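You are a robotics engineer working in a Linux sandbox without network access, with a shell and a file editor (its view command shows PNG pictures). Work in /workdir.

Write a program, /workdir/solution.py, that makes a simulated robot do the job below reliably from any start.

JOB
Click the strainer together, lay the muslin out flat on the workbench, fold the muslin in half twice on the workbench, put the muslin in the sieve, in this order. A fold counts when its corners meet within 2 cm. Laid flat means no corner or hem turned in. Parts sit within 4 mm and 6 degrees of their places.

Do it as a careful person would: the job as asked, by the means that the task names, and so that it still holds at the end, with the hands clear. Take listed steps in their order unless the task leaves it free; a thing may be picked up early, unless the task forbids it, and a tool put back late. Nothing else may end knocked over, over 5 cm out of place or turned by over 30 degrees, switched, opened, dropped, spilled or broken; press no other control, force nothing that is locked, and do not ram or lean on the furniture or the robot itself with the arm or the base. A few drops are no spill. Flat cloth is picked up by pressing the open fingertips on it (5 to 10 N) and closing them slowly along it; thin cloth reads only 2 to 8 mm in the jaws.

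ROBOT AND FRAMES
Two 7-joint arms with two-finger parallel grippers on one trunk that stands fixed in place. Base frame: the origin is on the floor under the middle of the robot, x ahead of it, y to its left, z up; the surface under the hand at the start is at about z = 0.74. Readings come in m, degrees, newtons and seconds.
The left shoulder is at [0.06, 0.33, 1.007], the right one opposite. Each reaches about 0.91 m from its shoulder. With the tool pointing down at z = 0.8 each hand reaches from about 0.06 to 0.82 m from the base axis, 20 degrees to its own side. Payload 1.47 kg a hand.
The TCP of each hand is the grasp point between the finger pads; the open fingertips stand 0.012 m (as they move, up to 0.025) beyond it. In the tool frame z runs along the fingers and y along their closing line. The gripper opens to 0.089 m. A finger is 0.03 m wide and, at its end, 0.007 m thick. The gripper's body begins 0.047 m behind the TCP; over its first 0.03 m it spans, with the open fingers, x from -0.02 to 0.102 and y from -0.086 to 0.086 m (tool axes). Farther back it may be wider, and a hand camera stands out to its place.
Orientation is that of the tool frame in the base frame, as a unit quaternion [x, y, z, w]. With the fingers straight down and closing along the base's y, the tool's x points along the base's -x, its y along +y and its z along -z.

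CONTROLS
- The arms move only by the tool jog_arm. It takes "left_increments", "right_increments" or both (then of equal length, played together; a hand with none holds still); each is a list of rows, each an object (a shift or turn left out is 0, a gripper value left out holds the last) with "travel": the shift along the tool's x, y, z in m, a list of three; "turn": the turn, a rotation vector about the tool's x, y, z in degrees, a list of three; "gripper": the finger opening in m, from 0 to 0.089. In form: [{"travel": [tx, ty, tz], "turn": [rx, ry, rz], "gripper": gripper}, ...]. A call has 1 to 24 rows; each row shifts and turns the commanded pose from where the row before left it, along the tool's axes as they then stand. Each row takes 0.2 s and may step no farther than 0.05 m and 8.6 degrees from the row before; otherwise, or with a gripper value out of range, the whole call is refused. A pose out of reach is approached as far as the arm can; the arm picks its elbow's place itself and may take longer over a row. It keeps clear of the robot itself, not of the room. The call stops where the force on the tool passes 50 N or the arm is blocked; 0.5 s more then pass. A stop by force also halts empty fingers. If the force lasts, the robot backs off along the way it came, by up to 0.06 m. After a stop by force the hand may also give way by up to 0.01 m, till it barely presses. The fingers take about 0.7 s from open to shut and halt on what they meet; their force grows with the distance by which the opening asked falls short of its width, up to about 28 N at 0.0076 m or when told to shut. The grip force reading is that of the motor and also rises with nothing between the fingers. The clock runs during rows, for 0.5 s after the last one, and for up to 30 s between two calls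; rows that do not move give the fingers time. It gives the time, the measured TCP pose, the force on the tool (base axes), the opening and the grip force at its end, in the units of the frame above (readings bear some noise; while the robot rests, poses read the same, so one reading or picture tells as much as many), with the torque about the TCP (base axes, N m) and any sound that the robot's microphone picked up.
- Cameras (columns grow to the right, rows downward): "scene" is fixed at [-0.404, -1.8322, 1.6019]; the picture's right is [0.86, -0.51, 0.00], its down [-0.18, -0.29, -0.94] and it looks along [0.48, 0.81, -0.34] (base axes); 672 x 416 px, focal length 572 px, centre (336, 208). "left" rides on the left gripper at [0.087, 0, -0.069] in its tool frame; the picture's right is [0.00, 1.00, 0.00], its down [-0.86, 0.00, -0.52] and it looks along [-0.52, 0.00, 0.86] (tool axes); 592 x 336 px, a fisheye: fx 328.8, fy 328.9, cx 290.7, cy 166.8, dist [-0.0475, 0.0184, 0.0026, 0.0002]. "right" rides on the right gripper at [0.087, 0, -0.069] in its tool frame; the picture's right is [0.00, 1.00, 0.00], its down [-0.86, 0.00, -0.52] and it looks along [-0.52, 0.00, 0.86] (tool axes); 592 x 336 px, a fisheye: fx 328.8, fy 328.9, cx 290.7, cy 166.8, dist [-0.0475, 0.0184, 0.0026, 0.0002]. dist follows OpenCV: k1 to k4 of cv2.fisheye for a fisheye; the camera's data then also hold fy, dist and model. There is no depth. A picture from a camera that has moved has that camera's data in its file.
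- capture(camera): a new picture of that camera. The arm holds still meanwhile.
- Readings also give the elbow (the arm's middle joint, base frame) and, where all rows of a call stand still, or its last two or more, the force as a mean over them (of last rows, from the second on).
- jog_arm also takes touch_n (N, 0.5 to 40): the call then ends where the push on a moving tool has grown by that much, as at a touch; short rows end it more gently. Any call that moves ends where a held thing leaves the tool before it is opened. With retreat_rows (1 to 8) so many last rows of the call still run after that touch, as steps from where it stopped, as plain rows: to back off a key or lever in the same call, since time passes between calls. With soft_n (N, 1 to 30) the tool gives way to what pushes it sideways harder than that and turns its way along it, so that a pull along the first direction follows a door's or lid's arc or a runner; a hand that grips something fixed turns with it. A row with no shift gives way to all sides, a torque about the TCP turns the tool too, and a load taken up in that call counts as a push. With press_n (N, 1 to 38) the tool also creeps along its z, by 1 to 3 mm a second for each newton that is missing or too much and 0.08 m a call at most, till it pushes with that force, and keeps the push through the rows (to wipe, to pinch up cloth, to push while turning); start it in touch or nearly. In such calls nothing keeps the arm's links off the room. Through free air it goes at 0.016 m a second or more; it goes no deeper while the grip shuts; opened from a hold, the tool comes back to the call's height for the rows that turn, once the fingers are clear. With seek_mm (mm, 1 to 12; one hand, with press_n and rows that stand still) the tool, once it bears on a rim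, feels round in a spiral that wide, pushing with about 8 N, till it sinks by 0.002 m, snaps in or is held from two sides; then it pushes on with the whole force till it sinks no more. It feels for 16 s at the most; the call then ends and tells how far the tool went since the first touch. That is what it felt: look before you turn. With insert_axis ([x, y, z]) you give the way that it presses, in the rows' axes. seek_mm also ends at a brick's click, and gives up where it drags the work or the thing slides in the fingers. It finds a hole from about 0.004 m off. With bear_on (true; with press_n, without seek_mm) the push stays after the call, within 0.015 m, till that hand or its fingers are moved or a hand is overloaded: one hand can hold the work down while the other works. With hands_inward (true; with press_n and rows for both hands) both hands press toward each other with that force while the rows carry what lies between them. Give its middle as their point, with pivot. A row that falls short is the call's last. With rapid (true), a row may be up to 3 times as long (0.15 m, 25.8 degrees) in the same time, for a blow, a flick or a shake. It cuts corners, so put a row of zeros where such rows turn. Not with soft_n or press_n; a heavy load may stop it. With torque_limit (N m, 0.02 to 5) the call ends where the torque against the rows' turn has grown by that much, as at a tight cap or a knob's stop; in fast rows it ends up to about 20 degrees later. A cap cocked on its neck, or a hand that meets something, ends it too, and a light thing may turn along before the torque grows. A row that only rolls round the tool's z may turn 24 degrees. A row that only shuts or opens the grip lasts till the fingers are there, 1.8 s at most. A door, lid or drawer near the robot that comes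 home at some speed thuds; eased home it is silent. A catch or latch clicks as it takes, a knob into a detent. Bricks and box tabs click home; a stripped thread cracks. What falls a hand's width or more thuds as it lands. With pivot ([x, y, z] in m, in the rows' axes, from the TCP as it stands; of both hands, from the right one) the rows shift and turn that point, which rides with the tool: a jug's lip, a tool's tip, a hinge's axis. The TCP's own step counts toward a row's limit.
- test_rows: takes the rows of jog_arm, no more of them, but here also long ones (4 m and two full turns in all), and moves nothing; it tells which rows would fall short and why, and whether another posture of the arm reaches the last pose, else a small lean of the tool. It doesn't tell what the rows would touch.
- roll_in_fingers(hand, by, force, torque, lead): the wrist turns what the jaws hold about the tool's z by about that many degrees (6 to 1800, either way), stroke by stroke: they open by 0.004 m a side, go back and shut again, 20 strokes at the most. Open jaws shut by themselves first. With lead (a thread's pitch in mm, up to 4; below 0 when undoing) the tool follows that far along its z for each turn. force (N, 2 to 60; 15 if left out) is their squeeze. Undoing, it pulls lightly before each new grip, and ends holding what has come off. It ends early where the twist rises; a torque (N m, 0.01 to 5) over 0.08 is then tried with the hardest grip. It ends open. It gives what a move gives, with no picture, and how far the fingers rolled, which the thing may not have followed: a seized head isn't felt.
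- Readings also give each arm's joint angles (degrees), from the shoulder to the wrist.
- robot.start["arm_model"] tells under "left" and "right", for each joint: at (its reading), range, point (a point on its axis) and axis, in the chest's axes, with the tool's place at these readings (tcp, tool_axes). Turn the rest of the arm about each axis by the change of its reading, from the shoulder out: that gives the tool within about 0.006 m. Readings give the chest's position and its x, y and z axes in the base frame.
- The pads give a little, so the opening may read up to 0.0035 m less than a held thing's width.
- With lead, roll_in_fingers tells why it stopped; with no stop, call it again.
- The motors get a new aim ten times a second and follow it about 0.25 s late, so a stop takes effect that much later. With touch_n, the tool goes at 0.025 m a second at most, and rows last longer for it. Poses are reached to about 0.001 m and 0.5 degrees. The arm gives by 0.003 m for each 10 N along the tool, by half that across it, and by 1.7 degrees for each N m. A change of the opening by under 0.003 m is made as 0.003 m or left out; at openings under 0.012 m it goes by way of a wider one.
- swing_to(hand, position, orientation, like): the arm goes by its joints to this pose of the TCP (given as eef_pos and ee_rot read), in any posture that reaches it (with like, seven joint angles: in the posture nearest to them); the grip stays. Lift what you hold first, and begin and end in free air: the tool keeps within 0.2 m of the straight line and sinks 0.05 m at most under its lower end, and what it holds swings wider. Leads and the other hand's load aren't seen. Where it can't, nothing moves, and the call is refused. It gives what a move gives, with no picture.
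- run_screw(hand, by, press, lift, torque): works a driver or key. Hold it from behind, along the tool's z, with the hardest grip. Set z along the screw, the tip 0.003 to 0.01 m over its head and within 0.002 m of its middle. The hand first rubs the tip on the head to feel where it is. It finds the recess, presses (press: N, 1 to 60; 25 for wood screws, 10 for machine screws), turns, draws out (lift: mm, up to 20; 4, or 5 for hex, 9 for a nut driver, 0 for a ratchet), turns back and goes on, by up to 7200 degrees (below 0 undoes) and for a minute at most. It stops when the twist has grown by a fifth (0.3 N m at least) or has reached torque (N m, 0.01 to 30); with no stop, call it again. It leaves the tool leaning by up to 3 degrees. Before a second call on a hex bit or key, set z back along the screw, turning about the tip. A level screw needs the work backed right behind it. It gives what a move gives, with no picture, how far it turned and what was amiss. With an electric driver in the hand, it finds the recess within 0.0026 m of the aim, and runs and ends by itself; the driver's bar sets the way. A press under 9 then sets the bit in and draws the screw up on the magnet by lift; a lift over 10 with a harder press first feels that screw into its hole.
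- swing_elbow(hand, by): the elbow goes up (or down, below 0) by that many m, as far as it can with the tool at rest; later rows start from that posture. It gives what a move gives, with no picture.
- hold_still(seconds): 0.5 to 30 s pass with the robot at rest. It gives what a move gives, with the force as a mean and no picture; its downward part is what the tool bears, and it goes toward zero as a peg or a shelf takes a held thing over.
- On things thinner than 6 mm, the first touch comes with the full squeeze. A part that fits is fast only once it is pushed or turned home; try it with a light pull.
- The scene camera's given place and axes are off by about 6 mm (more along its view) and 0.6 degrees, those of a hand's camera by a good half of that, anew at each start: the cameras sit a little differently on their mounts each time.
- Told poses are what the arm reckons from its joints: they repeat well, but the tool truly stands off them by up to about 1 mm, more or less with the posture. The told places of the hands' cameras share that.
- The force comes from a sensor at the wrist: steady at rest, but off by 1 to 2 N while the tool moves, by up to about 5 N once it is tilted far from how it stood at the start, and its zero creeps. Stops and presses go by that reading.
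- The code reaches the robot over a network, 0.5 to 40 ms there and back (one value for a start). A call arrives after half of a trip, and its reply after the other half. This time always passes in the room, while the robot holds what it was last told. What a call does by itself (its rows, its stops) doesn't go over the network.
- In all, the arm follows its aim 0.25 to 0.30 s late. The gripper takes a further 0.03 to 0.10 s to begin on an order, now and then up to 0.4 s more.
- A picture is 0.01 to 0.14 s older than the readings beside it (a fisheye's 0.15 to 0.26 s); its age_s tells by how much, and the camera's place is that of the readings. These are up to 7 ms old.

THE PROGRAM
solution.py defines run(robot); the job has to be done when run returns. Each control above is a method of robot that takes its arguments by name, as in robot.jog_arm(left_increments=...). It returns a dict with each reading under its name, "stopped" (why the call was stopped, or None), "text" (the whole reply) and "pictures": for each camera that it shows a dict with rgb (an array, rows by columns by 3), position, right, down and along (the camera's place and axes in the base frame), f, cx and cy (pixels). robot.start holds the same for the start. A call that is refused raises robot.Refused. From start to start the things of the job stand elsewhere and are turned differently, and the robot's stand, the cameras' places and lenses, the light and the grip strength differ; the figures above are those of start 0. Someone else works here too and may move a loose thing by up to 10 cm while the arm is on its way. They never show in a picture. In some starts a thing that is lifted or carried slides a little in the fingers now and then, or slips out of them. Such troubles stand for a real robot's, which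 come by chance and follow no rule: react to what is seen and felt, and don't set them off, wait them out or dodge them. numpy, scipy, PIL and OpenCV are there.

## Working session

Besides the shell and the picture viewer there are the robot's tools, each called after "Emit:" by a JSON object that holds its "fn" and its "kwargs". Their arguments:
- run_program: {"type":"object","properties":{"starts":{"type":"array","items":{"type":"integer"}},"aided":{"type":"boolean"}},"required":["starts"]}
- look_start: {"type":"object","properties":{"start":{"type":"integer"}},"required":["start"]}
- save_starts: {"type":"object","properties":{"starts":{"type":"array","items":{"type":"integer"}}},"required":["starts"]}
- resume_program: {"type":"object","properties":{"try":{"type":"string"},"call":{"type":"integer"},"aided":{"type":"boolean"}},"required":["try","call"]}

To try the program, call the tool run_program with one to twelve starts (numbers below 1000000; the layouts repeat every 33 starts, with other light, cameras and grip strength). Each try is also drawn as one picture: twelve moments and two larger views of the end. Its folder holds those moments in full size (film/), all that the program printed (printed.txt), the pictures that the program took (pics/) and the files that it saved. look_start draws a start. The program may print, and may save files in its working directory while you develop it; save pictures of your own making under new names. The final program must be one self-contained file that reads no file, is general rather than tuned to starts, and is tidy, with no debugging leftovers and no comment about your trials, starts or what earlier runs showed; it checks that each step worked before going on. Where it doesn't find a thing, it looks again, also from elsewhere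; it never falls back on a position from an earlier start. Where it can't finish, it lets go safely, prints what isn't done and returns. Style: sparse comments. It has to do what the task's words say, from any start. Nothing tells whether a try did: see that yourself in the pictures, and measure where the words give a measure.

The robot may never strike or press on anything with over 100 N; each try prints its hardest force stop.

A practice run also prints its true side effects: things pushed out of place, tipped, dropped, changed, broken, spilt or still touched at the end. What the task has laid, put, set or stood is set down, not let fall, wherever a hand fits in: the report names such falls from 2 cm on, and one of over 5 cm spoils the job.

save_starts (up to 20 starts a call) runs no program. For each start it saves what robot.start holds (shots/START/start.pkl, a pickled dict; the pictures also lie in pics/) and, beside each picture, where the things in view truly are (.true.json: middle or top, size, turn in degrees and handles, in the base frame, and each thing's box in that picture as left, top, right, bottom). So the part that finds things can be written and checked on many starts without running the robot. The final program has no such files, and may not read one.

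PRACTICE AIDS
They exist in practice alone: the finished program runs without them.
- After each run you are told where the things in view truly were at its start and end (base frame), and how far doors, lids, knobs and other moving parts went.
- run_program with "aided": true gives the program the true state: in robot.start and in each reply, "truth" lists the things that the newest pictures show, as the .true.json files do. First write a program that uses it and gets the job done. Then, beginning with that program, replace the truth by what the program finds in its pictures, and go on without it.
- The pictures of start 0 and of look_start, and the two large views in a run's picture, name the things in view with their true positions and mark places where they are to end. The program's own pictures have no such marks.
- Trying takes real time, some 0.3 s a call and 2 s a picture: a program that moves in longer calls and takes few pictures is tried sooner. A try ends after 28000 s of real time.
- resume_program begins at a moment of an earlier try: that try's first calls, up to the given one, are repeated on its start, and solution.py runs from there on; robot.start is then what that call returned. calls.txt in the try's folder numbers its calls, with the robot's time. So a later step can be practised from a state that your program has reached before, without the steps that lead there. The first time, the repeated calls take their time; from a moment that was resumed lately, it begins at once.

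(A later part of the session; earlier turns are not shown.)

View /workdir/tmp/a.png

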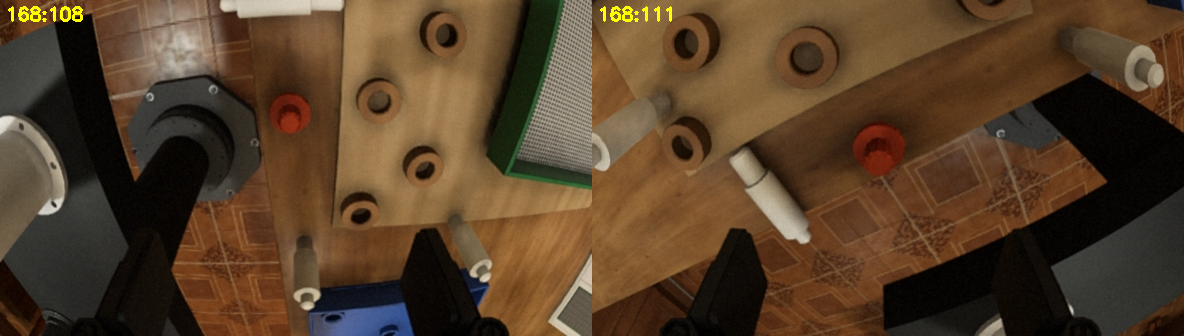

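```bash
cd /workdir && cat build.sh && wc -l src/*.py && cat src/f_build.py
```

```text
#!/bin/bash
cd /workdir
if [ "$1" = final ]; then cat src/[a-y]_*.py | grep -v '  #D$' > solution.py; else cat src/[a-y]_*.py "$@" src/z_dev.py > solution.py; fi
python3 -c "import solution" && wc -l solution.py
  149 src/a_base.py
  219 src/b_view.py
  218 src/c_find.py
  237 src/d_arm.py
  142 src/e_bench.py
  490 src/f_build.py
  439 src/g_cloth.py
   18 src/y_run.py
   50 src/z_dev.py
 1962 total
# ---------------------------------------------------------------- the strainer

Move = namedtuple('Move', 'pick place goal socket')


def carried(pose, body, goal):
    """Where the hand is once the body that it holds has come to the goal."""
    T = goal.R @ body.R.T
    return Pose(goal.p + T @ (pose.p - body.p), T @ pose.R, pose.opening)


def riding(body, start, end):
    """Where the held body is once the hand has gone from start to end."""
    T = end.R @ start.R.T
    return Body(body.kind, end.p + T @ (body.p - start.p), T @ body.R)


def holds(part, heights, width, depth, normal, yaws, pitches, slack=0.016):
    """Hand poses about points on the part's axis, with the fingertips so deep beyond them."""
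    for height, yaw, pitch in lattice(heights, yaws, pitches):
        R = ori(yaw, pitch)
        sine, cosine = R[:, 0] @ normal, -R[:, 2] @ normal
        if cosine > (0.5 if normal is UP else 0.85):
            x = -0.012 * sine
            z = tip(width) - (depth - (0.015 - abs(x)) * abs(sine)) / cosine
            yield Pose(part.place([0, 0, height]) - R @ [x, 0, z], R, min(width + slack, OPEN))


def grasps(part):
    """Holds that are exact enough to put the part into its socket."""
    if part.tilt < 10:
        turns = range(0, 360, 15), (0, 12, 24, -12)
    else:
        turns = heading(part.axis) + np.array([0, 180]), (-24, -18, -10, 0, 15, 30, 45, 52, 58, 64)
    if part.kind is LEG:
        shape = ([0.052], 0.022, 0.018, part.axis) if part.tilt < 45 else ([0.048], 0.022, 0.0085, UP)
    else:
        shape = ([0.027], 0.015, 0.008, part.axis) if part.tilt < 70 else ([0.0125], 0.030, 0.009, UP)
    return list(holds(part, *shape, *turns))


def rough_grasps(part):
    """Holds that only serve to get a fallen part out of a tight place."""
    across, pitches = heading(part.axis) + np.array([0, 180]), (-18, -10, 0, 15, 30)
    if part.kind is PLUG:
        return list(holds(part, [0.016], 0.034, 0.007, UP, across[0] + np.arange(0, 360, 30), pitches, 0.010))
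    return [*holds(part, (0.020, 0.034, 0.048, 0.060, 0.072), 0.022, 0.005, UP, across, pitches, 0.009),
            *holds(part, [0.041], 0.082, 0.005, UP, across + 90, pitches)]


class Assembly:
    """The right hand brings the basin to the middle and watches it; the left one clicks the parts into it."""

    def __init__(self, rig, bench):
        self.rig, self.bench, self.arm = rig, bench, rig.left
        self.reference = None

    def run(self):
        bench = self.bench
        for step in self.free_basin, self.fetch_basin:
            attempt(self.rig, step, 4, lambda: bench.find_basin(self.rig.right, bench.basin.p))
        attempt(self.rig, lambda: self.locate_basin(calibrate=True), 3)
        if len(bench.parts) < len(SOCKETS):
            attempt(self.rig, self.look_again, 3)
        for _ in range(16):
            if len(bench.filled) < len(SOCKETS):
                attempt(self.rig, self.next_part, 6, self.look_again)
        if len(bench.filled) < len(SOCKETS):
            raise Failed('not all parts are in')
        attempt(self.rig, self.locate_basin, 3)
        attempt(self.rig, self.mount_tray, 6, self.look_again)

    def look_again(self):
        bench = self.bench
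        for shift in np.roll((0, -0.14, 0.15), bench.searches):
            views = bench.survey(shift) + [self.rig.right.look()]
            views += [self.arm.look(look_pose(xyz(bench.basin.p, BENCH), 0.40, yaw, -10)) for yaw in (70, 180)]
            trays = [find_square(TRAY, views, foot, 'xyzuvw') for foot in (BOARD, BENCH + 0.045, BENCH + 0.08)]
            bench.tray = max(filter(None, trays), key=lambda tray: tray.match, default=bench.tray)
            if norm(bench.tray.p - bench.basin.p) > 0.2:
                bench.basin = find_square(BASIN, views[-3:], BENCH, 'xyw') or bench.basin
            bench.take_stock(views)
            if len(bench.parts) + len(bench.filled) == len(SOCKETS) and any(trays):
                break
            bench.searches += 1
        if norm(bench.tray.p - bench.basin.p) > 0.2:
            self.locate_basin()
            self.centre_basin()

    def locate_basin(self, calibrate=False):
        """Measures the basin from above and notes how the watching camera sees it there."""
        bench = self.bench
        park(self.arm)
        before = self.rig.right.look(look_pose(bench.basin.p, 0.47, 270, -40))
        near = (find_square(BASIN, [before], BENCH, 'xyw') or bench.basin).p
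        basin = not calibrate and find_square(BASIN, self.arm.look_round(near, 0.20, (-85, 85)), BENCH, 'xyw')
        if basin:
            bench.basin = basin
        else:
            bench.find_basin(self.arm, near)
        self.reference = bench.basin, before
        check(bench.basin)  #D
        if norm(self.watched_basin().p - bench.basin.p) > 0.002:
            raise Failed('the basin does not stand still')

    def watched_basin(self):
        return follow(*self.reference, self.rig.right.look(), [self.bench.tray]) or self.bench.basin

    def room_for_basin(self):
        """How far toward the left hand the basin can slide."""
        bench = self.bench
        bench.map_obstacles(but=bench.basin)
        ahead = lattice(np.linspace(-0.115, 0.115, 24), [0.120, 0.130], [0.004])
        goal = np.array([bench.front + 0.135, min(bench.basin.p[1], 0.03), BENCH])
        while bench.overlap(ahead + goal)[-1] < 0 and goal[1] < 0.03:
            goal[1] += 0.005
        return Body(BASIN, goal, np.eye(3))

    def clear_of_parts(self):
        """The place near the basin's own where it is farthest from the parts that lie about."""
        bench = self.bench
        bench.map_obstacles(but=bench.basin)
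        foot = lattice(*[np.linspace(-0.11, 0.11, 23)] * 2, [0.004])
        spots = [p for p in bench.basin.p + lattice([0, 0.05], [-0.06, 0, 0.06], [0]) if bench.overlap(foot + p)[0] < 0]
        best = max(spots, key=lambda p: min(np.abs(p - part.centre).max() for part in bench.parts), default=bench.basin.p)
        return Body(BASIN, best, np.eye(3))

    def free_basin(self):
        """Draws the basin out from under the muslin where that hangs over its wall; the right hand holds the cloth."""
        bench, arm = self.bench, self.rig.right
        if (point := bench.draped()) is None:
            return
        away = heading(point - bench.basin.p)
        away -= wrap(away - bench.basin.yaw, 90)
        hold = fingers_at(xyz(point + toward(away) * 0.032, BENCH + 0.012), ori(180 + wrap(away, 180), -12))
        arm.travel(raised(hold, 0.06)._replace(opening=0.07))
        arm.move(hold._replace(opening=None), step=0.005, touch_n=4)
        arm.move(*[arm.pose._replace(opening=opening) for opening in np.r_[np.linspace(0.07, 0, 8), 0, 0]])
        log('free', arm.opening), snap('right')  #D
        if arm.opening > 0.001:
            arm.move(raised(hold, 0.04), step=0.01)
        else:
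            arm.move(raised(hold, -0.016), step=0.004, touch_n=4)
            arm.press(15, bear_on=True)
        snap('right')  #D
        back = bench.basin.moved(-0.05 * toward(away), -UP * (bench.basin.yaw - wrap(bench.basin.yaw, 90)))
        drag(self.arm, bench.basin, back)
        snap('right')  #D
        park(self.arm)
        arm.move(hold._replace(p=hold.p + toward(away) * 0.02), step=0.01)
        arm.grip(0.04)
        arm.move(raised(arm.pose, 0.08))
        arm.look(look_pose(point, 0.25, 180, -5)), snap('right')  #D
        bench.find_basin(arm, back.p)
        if bench.draped() is not None:
            raise Failed('the muslin still hangs on the basin')

    def fetch_basin(self, goal=None):
        goal = goal or self.room_for_basin()
        park(self.arm)
        drag(self.rig.right, self.bench.basin, goal)
        self.bench.basin = goal

    def centre_basin(self):
        if norm((self.room_for_basin().p - self.bench.basin.p) * [0.6, 1, 1]) > 0.04:
            self.fetch_basin()
            self.locate_basin()

    def cost(self, pose):
        lean, yaw = lean_and_yaw(pose.R)
        wrist = pose.p - pose.R[:, 2] * WRIST
        if norm(lean) > 74 or wrist[0] < 0.14 or wrist[1] < self.bench.basin.p[1] - 0.15:
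            return np.inf
        strain = max(0, abs(wrap(yaw - self.arm.outward(pose.p))) - 110)
        return self.bench.tightness(pose) + 0.3 * norm(lean) + 0.012 * lean @ lean + 0.3 * strain

    def usable(self, poses):
        """The poses that the hand can take, with their costs, the easiest first."""
        rated = [(cost + max(0, 10 - self.arm.posture(pose)[5]), pose) for pose in poses
                 if (cost := self.cost(pose)) < np.inf and self.arm.reaches(pose, raised(pose, 0.08))]
        return sorted(rated, key=lambda pair: pair[0])

    def plan(self, part, picks, goals):
        """The easiest way within reach to bring the part to one of the goals, given as (cost, body, socket)."""
        options = []
        for cost, pick in picks[:60]:
            for extra, goal, socket in goals:
                place = carried(pick, part, goal)
                twist = np.diff([wrap(lean_and_yaw(pose.R)[1] - self.arm.outward(pose.p)) for pose in (pick, place)])[0]
                options.append((cost + extra + self.cost(place) + 0.08 * abs(twist), Move(pick, place, goal, socket)))
        options.sort(key=lambda pair: pair[0])
        return next((m for cost, m in options if cost < np.inf and self.arm.reaches(m.place, raised(m.place, 0.08))), None)

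    def plan_direct(self, part):
        places = self.bench.basin.place(SOCKETS)
        sockets = [0] if part.kind is PLUG else [i for i in (1, 3, 2, 4) if i not in self.bench.filled]
        upright = turn(swing(part.axis, UP)) @ part.R
        picks = self.usable(grasps(part)) if part.tilt < 100 else []
        for choice in [[i] for i in sockets] if part.tilt < 10 else [sockets]:
            goals = [(0, Body(part.kind, places[i], spin(a) @ upright), i) for i in choice for a in range(0, 360, 15)]
            if move := self.plan(part, picks, goals):
                return move
        return None

    def plan_by_way(self, part):
        """Puts the part down again, where and how it can then go straight in if that is possible."""
        tilt = max(t for t in part.kind.rests if t <= 90)
        spots = self.bench.free_spots(part.centre, 0.6 * part.kind.length)
        picks = self.usable(grasps(part))
        for spot in spots[:30:2] if picks else ():
            goals = [laid(part, spot, tilt, direction) for direction in range(0, 360, 30)]
            goals = [(self.usable([onward.pick])[0][0], goal, None) for goal in goals if (onward := self.plan_direct(goal))]
            if move := self.plan(part, picks, goals):
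                return move
        tilt = min(part.kind.rests, key=lambda rest: abs(rest - part.tilt))
        spots = sorted((p for p in spots if norm(p - part.centre) > 0.05), key=lambda p: abs(norm(p - self.arm.shoulder) - 0.6))
        goals = [laid(part, spot, tilt, direction) for spot in spots[:3] for direction in range(0, 360, 45)]
        goals = [(-10 * len(self.usable(grasps(goal))), goal, None) for goal in goals]
        return self.plan(part, picks or self.usable(rough_grasps(part)), goals)

    def plan_part(self, part, planners):
        self.bench.map_obstacles(but=part)
        return next(filter(None, (planner(part) for planner in planners)), None)

    def choose_part(self):
        bench = self.bench
        queue = sorted(bench.parts, key=lambda part: (part.tilt > 10, part.kind is LEG, norm(part.p - bench.basin.p)))
        rounds = product([list(filter(bench.in_basin, queue)), queue], [self.plan_direct, self.plan_by_way])
        return next((part for parts, planner in rounds for part in parts if self.plan_part(part, [planner])), None)

    def next_part(self):
        bench, arm = self.bench, self.arm
        self.centre_basin()
        guess = self.choose_part()
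        if guess is None and any(0.11 < np.abs(part.centre - bench.basin.p).max() < 0.2 for part in bench.parts):
            self.fetch_basin(self.clear_of_parts())
            self.locate_basin()
            guess = self.choose_part()
        if guess is None:
            raise Failed('no further part is seen within reach')
        arm.loosen()
        part = refit_part(guess, arm.look_round(guess.centre, 0.15, (-80, 80)), [bench.tray], bench.supports(guess))
        if part is None:
            raise Failed(f'the {guess.kind.name} is not where it was seen')
        check(part)  #D
        bench.parts[bench.parts.index(guess)] = part
        gaps = norm((bench.basin.place(SOCKETS) - part.p)[:, :2])
        if gaps.min() < 0.004 and part.tilt < 10 and (part.kind is LEG) == (gaps.argmin() > 0):
            bench.parts.remove(part)
            self.push_on(xyz(part.p, BENCH + SOCKETS[0, 2] + part.kind.length))
            return bench.filled.add(gaps.argmin())
        move = self.plan_part(part, [self.plan_direct, self.plan_by_way])
        if move is None:
            raise Failed(f'the {part.kind.name} cannot be gripped')
        log('plan', part.kind.name, move.socket, [(pose.p, round(norm(lean_and_yaw(pose.R)[0])), round(lean_and_yaw(pose.R)[1]), self.bench.tightness(pose)) for pose in move[:2]])  #D
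        move = self.pick(part, move, [bench.tray])
        bench.parts.remove(part)
        if move.socket is None:
            self.set_down(part, move)
            bench.parts.append(move.goal)
        else:
            self.insert(part, move)

    def pick(self, body, move, blockers):
        """Grips the body; gives the move as it is with the hold that was got."""
        arm, pose = self.arm, move.pick
        if norm(lean_and_yaw(pose.R)[0]) > 35 and arm.reaches(raised(pose, 0.16)):
            arm.unwind()
            with suppress(Failed):
                arm.swing_to(raised(pose, 0.16))
        arm.travel(raised(pose, 0.07)._replace(opening=OPEN))
        seen = fit(body, [arm.look()], 'xy', (12, 5, 2.5), blockers)
        log('before pick', (seen.p - body.p) * 1000, seen.match)  #D
        if seen.match < 0.22 or norm(seen.p - body.p) > 0.006:
            raise Failed(f'the {body.kind.name} has moved')
        arm.grip(pose.opening)
        if arm.move(raised(pose, 0.05), pose, step=0.005, touch_n=6) and arm.p[2] > pose.p[2] + 0.005:
            arm.move(raised(pose, 0.07))
            raise Failed(f'the fingers met something over the {body.kind.name}')
        arm.grip(0)
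        log('picked', arm.opening)  #D
        if not arm.holding:
            raise Failed(f'the {body.kind.name} is not in the fingers')
        pose = raised(pose, arm.p[2] - pose.p[2])
        return move._replace(pick=pose, place=carried(pose, body, move.goal))

    def carry(self, body, move, above):
        """Carries the body gently: low, round tall things, and away from where it would be lost if it fell."""
        bench, arm = self.bench, self.arm
        load = body.kind.points if body.kind is not TRAY else lattice(*[np.linspace(-0.112, 0.112, 12)] * 2, [0])
        load = np.r_[(body.place(load) - move.pick.p) @ move.pick.R, hand_points(0.02)]
        straight = arm.between(move.pick, move.place._replace(opening=None), 0.012)
        sideways = np.cross(UP, move.place.p - move.pick.p)
        sideways /= max(norm(sideways), 0.25)
        phase = np.linspace(0, np.pi, len(straight))
        sag = 0.015 * (body.kind is LEG)  # A leg may slide a long way down in the fingers.
        ways = []
        for bow, skew in lattice(np.linspace(-0.15, 0.15, 11), np.linspace(-0.06, 0.06, 5)):
            aside = bow * np.sin(phase) + skew * np.sin(2 * phase)
            path = [pose._replace(p=pose.p + sideways * by) for pose, by in zip(straight, aside)]
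            lift = np.array([max(bench.overlap(load @ pose.R.T + pose.p)[2], -0.005) for pose in path])
            lift += np.interp(lift, [0, 0.012], [0.020, 0.020 + sag])
            places = np.array([pose.p for pose in path])
            risk = np.interp(places[:, 0] - bench.front, [0, 0.04, 0.16], [57, 6, 1])
            if body.kind is not TRAY:
                risk += np.interp(np.abs((places - bench.tray.p) @ bench.tray.R)[:, :2].max(1), [0.11, 0.16], [12, 0])
            lift[0], lift[-1] = max(lift[0], arm.p[2] - move.pick.p[2]), max(lift[-1], above)
            lift = ndimage.maximum_filter1d(lift, 5, mode='nearest')
            ways.append((((lift + 0.01) * risk)[1:] @ norm(np.diff(places, axis=0)), list(map(raised, path, lift))))
        ways.sort(key=lambda way: way[0])
        path = next((path for _, path in ways if arm.reaches(*path[2:-2:2])), ways[0][1])
        log('carry', [(pose.p * 1000).round().astype(int).tolist() for pose in path[::4]])  #D
        try:
            arm.move(*path, raised(straight[-1], above), step=0.018)
        except Short:
            arm.unwind()
            arm.travel(raised(straight[-1], above))
        if not arm.holding:
            raise Failed(f'the {body.kind.name} slipped out')

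    def release(self, pose):
        self.arm.grip(pose.opening)
        self.arm.move(raised(self.arm.pose, 0.075), step=0.025)

    def set_down(self, body, move):
        self.carry(body, move, 0.030)
        self.arm.move(raised(move.place, -0.004)._replace(opening=None), step=0.002, touch_n=3)
        self.release(move.place)

    def set_aside(self, move):
        """Takes the part away from its socket to the bench. A plug is laid on its side, which shows what way up it is."""
        part, kind = move.goal, move.goal.kind
        self.arm.move(raised(move.place, 0.066)._replace(opening=None), step=0.01)
        turns = [spin(yaw) @ turn(move.place.R[:, 1] * tilt) @ part.R
                 for yaw, tilt in lattice(range(0, 360, 30), (-52, 52) if kind is PLUG else [0])]
        for spot in self.bench.free_spots(np.array([0.55, 0.42, BENCH]), 0.035):
            goals = [(0, Body(kind, xyz(spot, BENCH - (kind.points @ R[2]).min()), R), None) for R in turns]
            if aside := self.plan(part, [(0, move.place)], goals):
                return self.set_down(part, aside)

    def bring(self, body, move, above):
        """Carries the body over its place on the basin; gives the move that is left if the basin has shifted."""
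        bench = self.bench
        self.carry(body, move, above)
        if body.kind is TRAY:
            bench.tray = riding(body, move.pick, self.arm.pose)
        basin = self.watched_basin()
        check(basin, 'watched at hover'), check(riding(body, move.pick, self.arm.pose), 'in hand')  #D
        place = carried(move.place, bench.basin, basin)
        bench.basin = basin
        bench.map_obstacles(but=bench.tray if body.kind is TRAY else None)
        return Move(move.place, place, riding(move.goal, move.place, place), move.socket)

    def insert(self, part, planned):
        arm, rig = self.arm, self.rig
        move = self.bring(part, planned, 0.052)
        if norm(move.place.p - planned.place.p) > 0.01:
            self.set_aside(planned)
            raise Failed('the basin has shifted')
        seat = move.place._replace(opening=None)
        rig.snapped = False
        arm.move(raised(seat, 0.042 if part.kind is LEG else 0.026), step=0.01)
        arm.move(seat, step=0.004, touch_n=4)
        log('first stop', (arm.p - seat.p) * 1000)  #D
        for force, options in (9, {}), (18, {}), (18, {'seek_mm': 6}), (24, {}):
            if not rig.snapped:
                arm.press(force, 8, **options)
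        log('pressed', (arm.p - seat.p) * 1000, rig.snapped)  #D
        if not rig.snapped:
            self.set_aside(move)
            raise Failed(f'the {part.kind.name} did not click in')
        self.release(move.place)
        self.bench.filled.add(move.socket)

    def push_on(self, point):
        """Pushes a part home with the shut fingers and checks that its top is then at this point."""
        arm = self.arm
        pose = arm.leaned(point, ori(self.bench.basin.yaw + 90), tip(0), 0.06)
        arm.travel(raised(pose, 0.04)._replace(opening=0))
        if touched := arm.move(raised(pose, -0.006), step=0.004, touch_n=4):
            arm.press(22, 8)
        proud = arm.p[2] - pose.p[2]
        log('push_on', touched, round(proud, 4), self.rig.snapped)  #D
        arm.move(raised(arm.pose, 0.055), step=0.015)
        if not touched or abs(proud) > 0.004:
            raise Failed('a part is not home')

    def mount_tray(self):
        """The tray slips over the pegs of the legs; it is on when it stands square over the basin at its height."""
        bench, arm = self.bench, self.arm
        for _ in range(3):
            arm.loosen()
            views = arm.look_round(bench.tray.p, 0.24, (-85, 85))
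            tray = bench.tray = find_square(TRAY, views, bench.tray.p[2], 'xyzuvw') or bench.tray
            bench.basin = self.watched_basin()
            seat = Body(TRAY, bench.basin.p + UP * TRAY_SEAT, spin(tray.yaw - wrap(tray.yaw - bench.basin.yaw, 90)))
            check(tray), check(bench.basin)  #D
            if tray.match and norm((tray.place(SOCKETS) - seat.place(SOCKETS)) * [1, 1, 1.5]).max() < 0.011:
                return self.push_on(seat.p + UP * MESH)
            self.put_tray_on(tray)
        raise Failed('the tray is not on the legs')

    def put_tray_on(self, tray):
        bench, arm = self.bench, self.arm
        bench.map_obstacles(but=tray)
        picks = [Pose(tray.place(toward(a) * 0.11 + UP * 0.048), tray.R @ ori(a + flip, pitch), 0.03)
                 for a in range(0, 360, 90) for flip in (90, -90) for pitch in (0, 15)]
        goals = [(0, Body(TRAY, bench.basin.p + UP * TRAY_SEAT, spin(a) @ bench.basin.R), None) for a in range(0, 360, 90)]
        move = self.plan(tray, self.usable(picks), goals)
        if move is None:
            raise Failed('the tray cannot be gripped')
        move = self.bring(tray, self.pick(tray, move, []), 0.026)
        held = riding(move.goal, move.place, arm.pose)
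        seen = fit(held, [arm.look(), self.rig.right.look()], reaches=(14, 7, 3, 2))
        check(seen, 'seen in hand')  #D
        if seen.match > 0.5 and norm(seen.place(SOCKETS) - held.place(SOCKETS)).max() > 0.004:
            held = seen
        seat = carried(arm.pose, held, move.goal)
        arm.move(raised(seat, 0.020), step=0.004)
        arm.move(seat, step=0.003, touch_n=5)
        log('tray stop', (arm.p - seat.p) * 1000)  #D
        self.release(move.place)
        bench.tray = move.goal


def laid(part, spot, tilt, direction):
    """The part resting on the bench at this spot, turned no more than that takes."""
    goal = resting(part.kind, spot, tilt, direction, BENCH + 0.001)
    level = turn(np.cross(UP, toward(heading(part.axis))) * (tilt - part.tilt))
    return Body(part.kind, goal.p, spin(direction - heading(part.axis)) @ level @ part.R)


def park(arm):
    arm.travel(Pose(np.array([0.36, arm.shoulder[1] * 1.3, BENCH + 0.26]), ori(180), OPEN))


def drag(arm, body, goal):
    """Slides the basin, or the tray with all that is under it, over the bench by the wall on the arm's side."""
    yaw, side = wrap(body.yaw, 90), np.sign(arm.shoulder[1])
    body = Body(body.kind, body.p, spin(yaw))
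    wall = (body.kind.points[-1] + [0, -0.002, 0.008]) * [0, side, 1]
    for pitch in (0, 15, -15):
        hold = Pose(body.place(wall), ori(yaw + 90 - 90 * side, pitch), 0.036)
        if arm.reaches(hold, carried(hold, body, goal)):
            break
    arm.travel(raised(hold, 0.09)._replace(opening=OPEN))
    seen = fit(body, [arm.look()], 'xy', (12, 5, 2.5))
    log('before drag', (seen.p - body.p) * 1000, seen.match)  #D
    if seen.match < 0.25 or norm((seen.p - body.p) * [0.4, 1, 1]) > 0.008:
        raise Failed(f'the {body.kind.name} has moved')
    arm.move(raised(hold, 0.026))
    if arm.move(hold, step=0.005, touch_n=6):
        raise Failed(f'the fingers met the {body.kind.name}')
    arm.grip(0)
    if not arm.holding or arm.opening > 0.009:
        raise Failed(f'the wall of the {body.kind.name} is not in the fingers')
    along_front = Body(body.kind, xyz([min(body.p[0], goal.p[0]), (goal if goal.p[0] > body.p[0] else body).p[1]], goal.p[2]), goal.R)
    arm.move(*[carried(hold, body, place)._replace(opening=None) for place in (along_front, goal)], step=0.015)
    arm.grip(hold.opening)
    arm.move(raised(arm.pose, 0.08))


def let_go(rig):
    """Sets down whatever the hands hold, and lifts them clear."""
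    for arm in rig.left, rig.right:
        if arm.holding:
            with suppress(Short):
                arm.move(raised(arm.pose, BENCH + 0.027 - arm.p[2]), step=0.005, touch_n=3)
        if arm.p[2] < BENCH + 0.19:
            arm.grip(min(OPEN, arm.opening + 0.014))
            try:
                arm.move(raised(arm.pose, 0.08), step=0.02)
            except Short:
                arm.unwind()


def attempt(rig, step, times, recover=None):
    """Does the step; after a failure it lets go, recovers and tries again."""
    for turn_number in range(times):
        try:
            if turn_number:
                let_go(rig)
                recover and recover()
            return step()
        except Failed as trouble:
            if turn_number == times - 1:
                raise
            print(f'trying again: {trouble}')
```

```bash
cd /workdir && cat src/a_base.py src/d_arm.py src/e_bench.py src/y_run.py
```

```text
"""Clicks the strainer together, lays the muslin flat, folds it twice and puts it in the sieve."""
from collections import namedtuple
from contextlib import suppress
from functools import cache, cached_property
from itertools import permutations, product

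import cv2
import numpy as np
from scipy import ndimage
from scipy.spatial.transform import Rotation

HANDS = ('left', 'right')
BENCH = 0.74
BOARD = BENCH + 0.009
OPEN = 0.089
UP = np.array([0.0, 0.0, 1.0])
DOWN = np.diag([-1.0, 1.0, -1.0])
WRIST = 0.247
CAMERA = np.array([0.087, 0.0, -0.069])


class Failed(Exception):
    """A step did not work."""


class Short(Failed):
    """An arm did not get where it was sent."""


# ---------------------------------------------------------------- geometry

def norm(v):
    return np.linalg.norm(v, axis=-1)


def unit(v):
    v = np.asarray(v, float)
    return v / np.maximum(norm(v), 1e-12)[..., None]


def xyz(p, z):
    p = np.asarray(p, float)[..., :2]
    return np.concatenate([p, np.broadcast_to(z, p.shape[:-1])[..., None]], -1)


def heading(v):
    return np.degrees(np.arctan2(v[1], v[0]))


def toward(degrees):
    return np.array([np.cos(np.radians(degrees)), np.sin(np.radians(degrees)), 0.0])


def wrap(degrees, period=360):
    return (degrees + period / 2) % period - period / 2


def turn(vector):
    return cv2.Rodrigues(np.radians(np.asarray(vector, float)))[0]


def turn_of(R):
    return Rotation.from_matrix(R).as_rotvec(degrees=True)


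def spin(degrees):
    return turn(UP * degrees)


def swing(a, b):
    """Rotation vector of the shortest turn from direction a to direction b."""
    axis = np.cross(a, b)
    return unit(axis) * np.degrees(np.arctan2(norm(axis), np.dot(a, b)))


def ori(yaw, pitch=0.0, roll=0.0):
    return spin(yaw) @ DOWN @ turn([0, pitch, 0]) @ turn([roll, 0, 0])


def tip(opening):
    """How far the fingertips stand beyond the TCP."""
    return np.sqrt(0.055 ** 2 - (0.0355 - (OPEN - opening) / 2) ** 2) - 0.030


def lattice(*axes):
    return np.stack(np.meshgrid(*axes, indexing='ij'), -1).reshape(-1, len(axes)).astype(float)


def cylinder(radius, *heights):
    return np.array([toward(a) * radius + UP * z for z in heights for a in range(0, 360, 15)])


def slab(half, *heights):
    return lattice([-half, half], [-half, half], heights)


class Kind:
    """A sort of part: convex pieces about its z axis, its colour, and the tilts it can rest at."""

    def __init__(self, name, colour, pieces, rests=(0,)):
        self.name, self.colour, self.pieces, self.rests = name, colour, pieces, rests
        self.points = np.concatenate(pieces)
        self.length = self.points[:, 2].max()


BASIN = Kind('basin', 'blue', [slab(0.110, 0, 0.036)])
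TRAY = Kind('tray', 'green', [slab(0.112, 0.014, 0.048)])
LEG = Kind('leg', 'white', [cylinder(0.008, 0, 0.022), cylinder(0.011, 0.022, 0.070), cylinder(0.0055, 0.070, 0.082)],
           (0, 90))
PLUG = Kind('plug', 'red', [cylinder(0.008, 0, 0.010), cylinder(0.015, 0.010, 0.015), cylinder(0.0075, 0.015, 0.034)],
            (0, 52, 113))
PLANK = Kind('board', 'tan', [lattice([-0.1825, 0.1825], [-0.125, 0.125], [0.008, 0.009])])
HAND = Kind('hand', None, [lattice([-0.02, 0.02], [-0.06, 0.06], [-0.05, 0.03]), cylinder(0.075, -0.12, -0.32),
                           lattice([-0.03, 0.125], [-0.095, 0.095], [-0.04, -0.13])])
RINGS = np.array([[-0.157, -0.097, 0], [-0.157, 0, 0], [-0.157, 0.097, 0], [-0.109, -0.051, 0], [-0.109, 0.051, 0]])
SOCKETS = np.r_[[[0, 0, 0.006]], slab(0.082, 0.006)]
TRAY_SEAT = 0.076
MESH = 0.018
SIDE = 0.33


class Body:
    def __init__(self, kind, p, R, match=0.0):
        self.kind, self.p, self.R, self.match = kind, np.asarray(p, float), R, match

    def place(self, points):
        return np.asarray(points) @ self.R.T + self.p

    def moved(self, shift=(0, 0, 0), vector=(0, 0, 0)):
        T = turn(vector)
        return Body(self.kind, self.centre + shift + T @ (self.p - self.centre), T @ self.R, self.match)

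    @property
    def centre(self):
        return self.p + self.axis * self.kind.length / 2

    @property
    def axis(self):
        return self.R[:, 2]

    @property
    def tilt(self):
        return np.degrees(np.arccos(np.clip(self.axis[2], -1, 1)))

    @property
    def yaw(self):
        return heading(self.R[:, 0])


# ---------------------------------------------------------------- moving

Pose = namedtuple('Pose', 'p R opening', defaults=(None,))


def raised(pose, by):
    return pose._replace(p=pose.p + UP * by)


def lean_and_yaw(R):
    lean = swing(-UP, R[:, 2])
    return lean, heading(-(turn(-lean) @ R)[:, 0])


def look_pose(target, distance, yaw, lean=0.0):
    """The hand pose whose camera sees the target along a ray that leans so far from the vertical."""
    R = ori(yaw, 25 - lean)
    return Pose(np.asarray(target) - R @ (turn([0, -25, 0]) @ UP * distance + CAMERA), R, OPEN)


class Rig:
    """The robot's controls and its latest readings."""

    def __init__(self, robot):
        self.robot, self.read = robot, dict(robot.start)
        self.snapped = False
        self.arms = self.left, self.right = [Arm(self, name, robot.start['arm_model'][name]) for name in HANDS]

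    def call(self, control, **arguments):
        try:
            reply = getattr(self.robot, control)(**arguments)
        except self.robot.Refused as refusal:
            raise Failed(f'{control} was refused: {refusal}')
        self.read.update(reply)
        self.snapped |= 'snap' in str(reply.get('heard'))
        return reply

    def play(self, paths, **options):
        """Runs one row per pose; tells whether a touch ended it."""
        rows = {arm.name + '_increments': arm.rows(path) for arm, path in paths.items()}
        for i in range(0, len(next(iter(paths.values()))), 24):
            reply = self.call('jog_arm', **{key: value[i:i + 24] for key, value in rows.items()}, **options)
            stopped = reply['stopped']
            if stopped and options and 'left the tool' not in stopped:
                return True
            if stopped:
                raise Failed(stopped)
            for arm, path in paths.items():
                if 'out of reach' in reply['text'] and norm(arm.p - path[:i + 24][-1].p) > 0.008:
                    raise Short(f'the {arm.name} hand fell short')
        return False

    def go(self, ways, step=0.04, **options):
        """Moves each arm through its list of poses, all in step."""
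        paths = {arm: [arm.pose] for arm in ways}
        for goals in zip(*ways.values()):
            legs = [(path, path[-1], goal, turn_of(goal.R @ path[-1].R.T)) for path, goal in zip(paths.values(), goals)]
            count = 1 + int(max(max(norm(b.p - a.p) / step, norm(vector) / 8) for _, a, b, vector in legs))
            for path, a, b, vector in legs:
                path += [Pose(a.p + (b.p - a.p) * t, turn(vector * t) @ a.R, b.opening) for t in np.arange(1, count + 1) / count]
        return self.play({arm: path[1:] for arm, path in paths.items()}, **options)

    def glide(self, goals, step=0.045):
        """Moves the arms together, each wrist turning the way that its range allows."""
        count = max(len(arm.between(arm.pose, goal, step)) for arm, goal in goals.items()) - 1
        self.play({arm: arm.between(arm.pose, goal, step, count)[1:] for arm, goal in goals.items()})


class Arm:
    def __init__(self, rig, name, model):
        self.rig, self.name, self.camera = rig, name, Camera()
        chest, origin = np.array(rig.read['chest axes']), np.array(rig.read['chest position'])
        self.zero, self.limits = np.array(model['at']), np.array(model['range'])
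        self.pivots, self.axes = model['point'] @ chest + origin, unit(model['axis'] @ chest)
        self.home = Pose(model['tcp'] @ chest + origin, (model['tool_axes'] @ chest).T)
        self.shoulder = self.pivots[0]
        self.rest = Pose(np.array([0.42, self.shoulder[1], BENCH + 0.33]), ori(180))

    p = property(lambda self: np.array(self.rig.read[self.name + '_eef_pos'], float))
    R = property(lambda self: Rotation.from_quat(self.rig.read[self.name + '_ee_rot']).as_matrix())
    pose = property(lambda self: Pose(self.p, self.R))
    opening = property(lambda self: self.rig.read[self.name + '_opening'])
    force = property(lambda self: np.array(self.rig.read[self.name + '_contact_force'], float))
    joints = property(lambda self: np.array(self.rig.read[self.name + '_joint angles'], float))
    holding = property(lambda self: 0.0003 < self.opening < 0.086 and self.rig.read[self.name + '_grip_force'] > 8)

    def hand(self):
        return Body(HAND, self.p, self.R)

    def forward(self, joints):
        R, t, pivots, axes = np.eye(3), np.zeros(3), [], []
        for pivot, axis, angle in zip(self.pivots, self.axes, joints - self.zero):
            pivots.append(R @ pivot + t)
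            axes.append(R @ axis)
            R = R @ turn(axis * angle)
            t = pivots[-1] - R @ pivot
        return R @ self.home.p + t, R @ self.home.R, np.array(pivots), np.array(axes)

    def posture(self, pose, spare=1.0):
        """Joint angles, elbow up, that reach the pose with room to spare, or None."""
        wrist = pose.p - pose.R[:, 2] * WRIST - self.shoulder
        if norm(wrist[:2]) < 0.11 * spare or norm((pose.p - self.shoulder)[:2]) < 0.205 or norm(wrist) > 0.73 - 0.01 * spare:
            return None
        q = np.array([heading(wrist) * np.sign(self.axes[0][2]), 10, 0, 115, 0, 55, 0.0])
        _, R, _, axes = self.forward(q)
        q[6] = wrap(lean_and_yaw(pose.R)[1] - lean_and_yaw(R)[1]) * np.sign(axes[6][2])
        ease = np.array([1, 1, 0.15, 1, 1, 1, 1])
        for _ in range(40):
            p, R, pivots, axes = self.forward(q)
            error = np.r_[pose.p - p, 0.2 * np.radians(turn_of(pose.R @ R.T))]
            if norm(error) < 5e-4:
                room = np.minimum(q - self.limits[:, 0], self.limits[:, 1] - q)
                return q if (room > np.array([10, 10, 10, 4, 10, 10, 10]) * spare).all() else None
            J = np.c_[np.cross(axes, p - pivots), 0.2 * axes].T * ease
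            change = np.degrees(ease * (J.T @ np.linalg.solve(J @ J.T + 2e-4 * np.eye(6), error)))
            q = q + change * min(1, 20 / np.abs(change).max())
        return None

    def reaches(self, *poses):
        return all(self.posture(pose) is not None for pose in poses)

    def leaned(self, point, R, beyond=0.0, room=0.0):
        """The pose with `point` so far beyond the TCP, leaning no more than the reach needs."""
        sideways = np.cross(unit(xyz(point - self.shoulder, 0)), UP)
        for lean in (0, 8, -8, 16, -16, 24, 32, 40, 48):
            tool = turn(sideways * lean) @ R
            pose = Pose(point - tool[:, 2] * beyond, tool)
            if self.reaches(pose, raised(pose, room)):
                return pose
        raise Failed(f'{np.round(point, 2)} is out of reach')

    def outward(self, point):
        """The yaw in the middle of the wrist's range over this point."""
        return heading(point[:2] - self.shoulder[:2]) + 180

    def yaw_at(self, joints):
        """The tool's yaw, counted on through the wrist's range without wrapping."""
        _, R, _, axes = self.forward(joints * [1, 1, 1, 1, 1, 1, 0])
        rough = lean_and_yaw(R)[1] % 360 + joints[6] * np.sign(axes[6][2])
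        return rough + wrap(lean_and_yaw(self.forward(joints)[1])[1] - rough)

    def between(self, start, goal, step, least=1):
        """Poses along the straight line that keep the wrist within its range."""
        postures = [self.joints if norm(start.p - self.p) < 0.1 else self.posture(start, 0), self.posture(goal, 0)]
        if any(q is None for q in postures):
            raise Failed(f'{np.round(goal.p, 2)} is out of reach')
        a, b = (np.r_[pose.p, lean_and_yaw(pose.R)[0], self.yaw_at(q)] for pose, q in zip((start, goal), postures))
        count = 1 + int(max(norm(b[:3] - a[:3]) / step, norm(b[3:] - a[3:]) / 7.5, least - 1))
        return [Pose(x[:3], turn(x[3:6]) @ ori(x[6]), goal.opening) for x in np.linspace(a, b, count, False)] + [goal]

    def rows(self, path):
        rows = []
        for a, b in zip([self.pose] + path, path):
            rows.append({'travel': (a.R.T @ (b.p - a.p)).tolist(), 'turn': turn_of(a.R.T @ b.R).tolist()})
            if b.opening is not None:
                rows[-1]['gripper'] = float(np.clip(b.opening, 0, OPEN))
        return rows

    def move(self, *poses, **options):
        return self.rig.go({self: poses}, **options)

    def grip(self, opening):
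        self.rig.call('jog_arm', **{self.name + '_increments': [{'gripper': float(opening)}]})

    def swing_to(self, pose):
        posture = self.posture(pose)
        self.rig.call('swing_to', hand=self.name, position=pose.p.tolist(),
                      orientation=Rotation.from_matrix(pose.R).as_quat().tolist(),
                      **({} if posture is None else {'like': posture.tolist()}))

    def unwind(self):
        """Brings the arm, high up, into its plain elbow-up posture."""
        for share, height in (0, 0.15), (0.2, 0.26), (0.2, 0.26):
            if self.p[2] < BENCH + height - 0.04:
                ease = self.forward(self.joints)[3][6] * (np.clip(self.joints[6], -135, 135) - self.joints[6]) * (share > 0)
                with suppress(Short):
                    self.move(Pose(xyz(self.p + (self.rest.p - self.p) * share, BENCH + height), turn(ease) @ self.R))
        for _ in range(2):
            with suppress(Failed):
                return self.swing_to(self.rest)
            with suppress(Short):
                self.move(Pose(xyz((self.p + self.rest.p) / 2, BENCH + 0.38), turn(-lean_and_yaw(self.R)[0] / 3) @ self.R))
        self.swing_to(self.rest)

    def loosen(self):
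        if abs(self.joints[0]) > 100 or abs(self.joints[2]) > 70 or self.joints[5] < 0:
            self.unwind()

    def within_reach(self, pose):
        """The pose, drawn in as far as the arm needs."""
        inward = xyz(self.rest.p, min(pose.p[2], self.rest.p[2])) - pose.p
        return next(filter(self.reaches, (pose._replace(p=pose.p + inward * t) for t in np.linspace(0, 1, 16))), pose)

    def travel(self, goal, over=BENCH + 0.19):
        """Goes up to a safe height, across, and down to the goal."""
        for last in (False, True):
            start, end = (raised(pose, max(0, over - pose.p[2])) for pose in (self.pose, goal))
            try:
                if start.p[2] > self.p[2] + 0.09:
                    self.move(start)
                return self.move(start, *self.between(start, self.within_reach(end), 0.045)[1:], goal, step=0.048)
            except Short:
                if last:
                    raise
                self.unwind()

    def press(self, force, rows=6, **options):
        """Pushes straight down."""
        self.rig.play({self: [self.pose] * rows}, press_n=force, insert_axis=(-self.R[2]).tolist(), **options)

    def look(self, pose=None):
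        if pose:
            self.travel(self.within_reach(pose))
        self.rig.call('hold_still', seconds=0.5)
        return self.picture()

    def picture(self):
        picture = self.rig.call('capture', camera=self.name)['pictures'][self.name]
        return View(picture, self.camera, self.p, self.R, self.opening)

    def look_round(self, point, height, rolls):
        """Pictures from above a point with the wrist rolled between them, so that the camera's offsets cancel."""
        rolls = sorted(rolls, reverse=self.yaw_at(self.joints) > self.outward(point))
        for lean in (0, 8, 16, 24, 32, 40):
            tilt = turn(np.cross(unit(xyz(point - self.shoulder, 0)), UP) * lean)
            poses = [Pose(point + tilt @ UP * height, tilt @ ori(self.outward(point) + roll), OPEN) for roll in rolls]
            poses = [pose._replace(p=np.maximum(pose.p, [0.31, -1, 0])) for pose in poses]
            if self.reaches(*poses, raised(poses[0], max(0, BENCH + 0.19 - poses[0].p[2]))):
                break
        views = [self.look(poses[0])]
        for change in np.diff(rolls):
            count = int(abs(change) / 23) + 1
            self.rig.call('jog_arm', **{self.name + '_increments': [{'turn': [0, 0, float(-change / count)]}] * count})
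            views.append(self.look())
        return views


# ---------------------------------------------------------------- the workbench

MARGINS = (0.0, 0.004, 0.010, 0.020)
HAND_BODY = np.concatenate([lattice(np.linspace(-0.02, 0.102, 9), np.linspace(-0.086, 0.086, 12), [-0.044, -0.08]),
                            lattice([0.115], [-0.03, 0, 0.03], [-0.06, -0.10]),
                            cylinder(0.056, -0.08, -0.10, -0.13, -0.16), cylinder(0.065, -0.19, -0.22, -0.25, -0.29)])


@cache
def hand_points(opening):
    """Points on the hand, in the tool frame, as it closes from this opening on a part."""
    fingers = [lattice([-0.015, 0, 0.015], side * (opening / 2 + np.array([0, thickness])), [z])
               for side in (-1, 1) for z, thickness in ((tip(max(opening - 0.016, 0)), 0.007), (0.0, 0.013), (-0.025, 0.024))]
    return np.concatenate(fingers + [HAND_BODY])


class Bench:
    """What lies where."""

    def __init__(self, rig):
        self.rig = rig
        self.floor = np.full(GRID.shape[:2], BENCH, np.float32)
        self.heap = np.zeros(GRID.shape[:2], bool)
        self.basin = self.tray = self.board = self.front = self.side = None
        self.parts, self.filled, self.maps, self.basin_views, self.searches = [], set(), [], [], 0

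    @property
    def seated(self):
        return [Body(LEG if i else PLUG, self.basin.place(SOCKETS[i]), np.eye(3)) for i in self.filled]

    def find_basin(self, arm, near):
        """Locates the basin from close above, and calibrates the hand's camera on it."""
        for shift in (0, 0.2, -0.15):
            far = arm.look(look_pose(xyz(near[:2] + [0, shift], BENCH), 0.46, 180, -6))
            basin = find_square(BASIN, [far], BENCH, 'xyw')
            if basin:
                views = self.basin_views = arm.look_round(basin.p, 0.22, (-120, 0, 120))
                close = find_square(BASIN, views, BENCH, 'xyw')
                if close and norm(close.p - basin.p) < 0.015:
                    self.basin = fit(close, views + [far], 'xyw', (12, 6, 3, 2), calibrate=True)
                    check(self.basin, arm.camera.offset * [1000, 1000, 1000, 1, 1, 1])  #D
                    return views + [far]
        raise Failed('the basin is not found')

    def draped(self):
        """The point of the basin's rim that the muslin hangs over, or None."""
        spots = lattice(*[np.arange(-0.1055, 0.106, 0.001)] * 2, [BASIN.length])
        spots = self.basin.place(spots[np.abs(spots).max(1) > 0.09])
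        spots = spots[sample(depth_in(~self.heap), cell_of(spots)) < 0.06]
        hits = sum(sample((1 - view.blue) * ramp(view.light, 0.1, 0.25) * view.clear, view.project(spots)) > 0.35
                   for view in self.basin_views)
        log('draped', len(spots), hits.sum())  #D
        return hits @ spots / hits.sum() if hits.sum() > 15 else None

    def survey(self, shift=0.0):
        """Pictures of the left half of the bench."""
        spots = [((0.42, 0.14), 265, 5), ((0.60, 0.26), 265, 0), ((0.42, 0.44), 270, 0), ((0.58, 0.58), 270, -5),
                 ((0.62, 0.38), 180, -22), ((0.38, 0.36), 180, 5), ((0.48, 0.44), 95, 15)]
        return [self.rig.left.look(look_pose((x, y + shift, BENCH), 0.46, yaw, lean)) for (x, y), yaw, lean in spots]

    def explore(self):
        right = self.find_basin(self.rig.right, np.array([0.46, -0.27]))
        right.append(self.rig.right.look(look_pose((0.66, -0.27, BENCH), 0.42, 180, -28)))
        for shift in (0, 0.1, -0.1):
            left = self.survey(shift)
            self.tray = find_square(TRAY, left, BOARD, 'xyzw')
            if self.tray:
                self.tray = fit(self.tray, left, calibrate=True)
                self.board = find_board(left, self.tray, self.basin)
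                if self.board:
                    break
        else:
            raise Failed('the tray on its board is not found')
        self.map_floor(left, right)
        self.take_stock(left, self.basin)

    def map_floor(self, left, right):
        """The heights of all that stays put: bench, board, rings, and whatever else stands about."""
        blockers = [self.basin, self.tray]
        x, y, _ = self.basin.p
        self.front = find_rim(left + right, 0, (0.195, x - 0.06), (y, y + 0.9), blockers + [self.board])
        self.side = find_rim(right, 1, (y - 0.35, y - 0.06), (self.front, self.front + 0.6), blockers)
        check(self.tray), log('front', self.front, 'side', self.side, 'board', self.board.p, self.board.yaw)  #D

        blockers.append(self.board)
        pale = agreed(top_views(left + right, 'cloth', BENCH, blockers, 0.35)) > 0.5
        printed = np.fmax.reduce(top_views(left + right, 'blue', BENCH, blockers, 0.35)) > 0.8
        for patch in patches(pale & (GRID > [self.front + 0.1, self.side - 0.03]).all(-1), 0.03):
            log('patch', GRID[patch].mean(0), patch.sum() * CELL ** 2, printed[patch].mean())  #D
            if printed[patch].mean() > 0.03:
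                self.floor += np.minimum(patch * 0.045 + depth_in(patch) * 2.5, 0.28)
            else:
                self.heap |= patch
        self.floor[(GRID[..., 0] < self.front) | (GRID[..., 1] < self.side)] = BENCH - 0.001
        self.floor[GRID[..., 0] < 0.175] = BENCH + 0.045
        fill_hull(self.floor, cell_of(self.board.place(PLANK.points)), BOARD)
        for ring in self.board.place(RINGS):
            fill_hull(self.floor, cell_of(ring + cylinder(0.017, 0)), BENCH + 0.023)

    def take_stock(self, views, *empty):
        blockers = [self.tray, *self.seated, *empty]
        self.parts = []
        for kind, count in ((PLUG, 1), (LEG, 4)):
            count -= sum(part.kind is kind for part in self.seated)
            self.parts += find_parts(kind, views, blockers, self.floor + self.heap * np.float32(0.06))[:count] if count else []
        [check(part) for part in self.parts]  #D

    def in_basin(self, part):
        return np.abs((part.centre - self.basin.p) @ self.basin.R)[:2].max() < 0.11

    def supports(self, part):
        """The heights that the part may be resting on."""
        return (BENCH + 0.005,) if self.in_basin(part) else (BENCH, BOARD)

    def map_obstacles(self, but=None):
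        heights = self.floor.copy()
        if but is not self.basin:
            heights += self.heap * 0.06
            for piece in [BASIN.points, slab(0.104, 0.004)] + [s + cylinder(0.013, 0.021) for s in SOCKETS[1:]]:
                fill_hull(heights, cell_of(self.basin.place(piece)), BENCH + piece[:, 2].max())
        for body in [self.tray] + self.parts + (self.seated if but is not self.basin else []):
            for piece in body.kind.pieces if body is not but else ():
                layer = np.zeros_like(heights)
                fill_hull(layer, cell_of(body.place(piece)), body.place(piece)[:, 2].max())
                heights = np.maximum(heights, layer)
        self.maps = np.array([cv2.dilate(heights, disc(margin)) for margin in MARGINS])

    def overlap(self, points):
        """For each margin: how far the points would have to rise to be clear of everything."""
        column, row = np.clip(np.round(cell_of(points)).astype(int), 0, np.array(GRID.shape[1::-1]) - 1).T
        return (self.maps[:, row, column] - points[:, 2]).max(1)

    def free_spots(self, near, half):
        spots = lattice(np.arange(self.front + 0.09, 0.66, 0.035), np.arange(-0.1, 0.75, 0.035), [BENCH + 0.002])
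        around = lattice(*[np.linspace(-half, half, 7)] * 2, [0])
        return sorted((p for p in spots if self.overlap(around + p)[-1] < 0), key=lambda p: norm(p - near))

    def tightness(self, pose):
        """A cost for how near the hand comes to other things; infinite if it meets them."""
        return (0, 8, 30, 150, np.inf)[(self.overlap(hand_points(pose.opening) @ pose.R.T + pose.p) > 0).sum()]


def run(robot):
    rig = Rig(robot)
    bench = Bench(rig)
    left_to_do = ['click the strainer together', 'lay the muslin flat, fold it twice and put it in the sieve']
    try:
        for arm in rig.right, rig.left:
            attempt(rig, arm.unwind, 2)
        attempt(rig, bench.explore, 3)
        for job in Assembly, Muslin:
            job(rig, bench).run()
            left_to_do.pop(0)
    except Failed as trouble:
        print(f'not done: {"; ".join(left_to_do)} ({trouble})')
    finally:
        with suppress(Failed):
            let_go(rig)
            for arm in rig.arms:
                park(arm)
```

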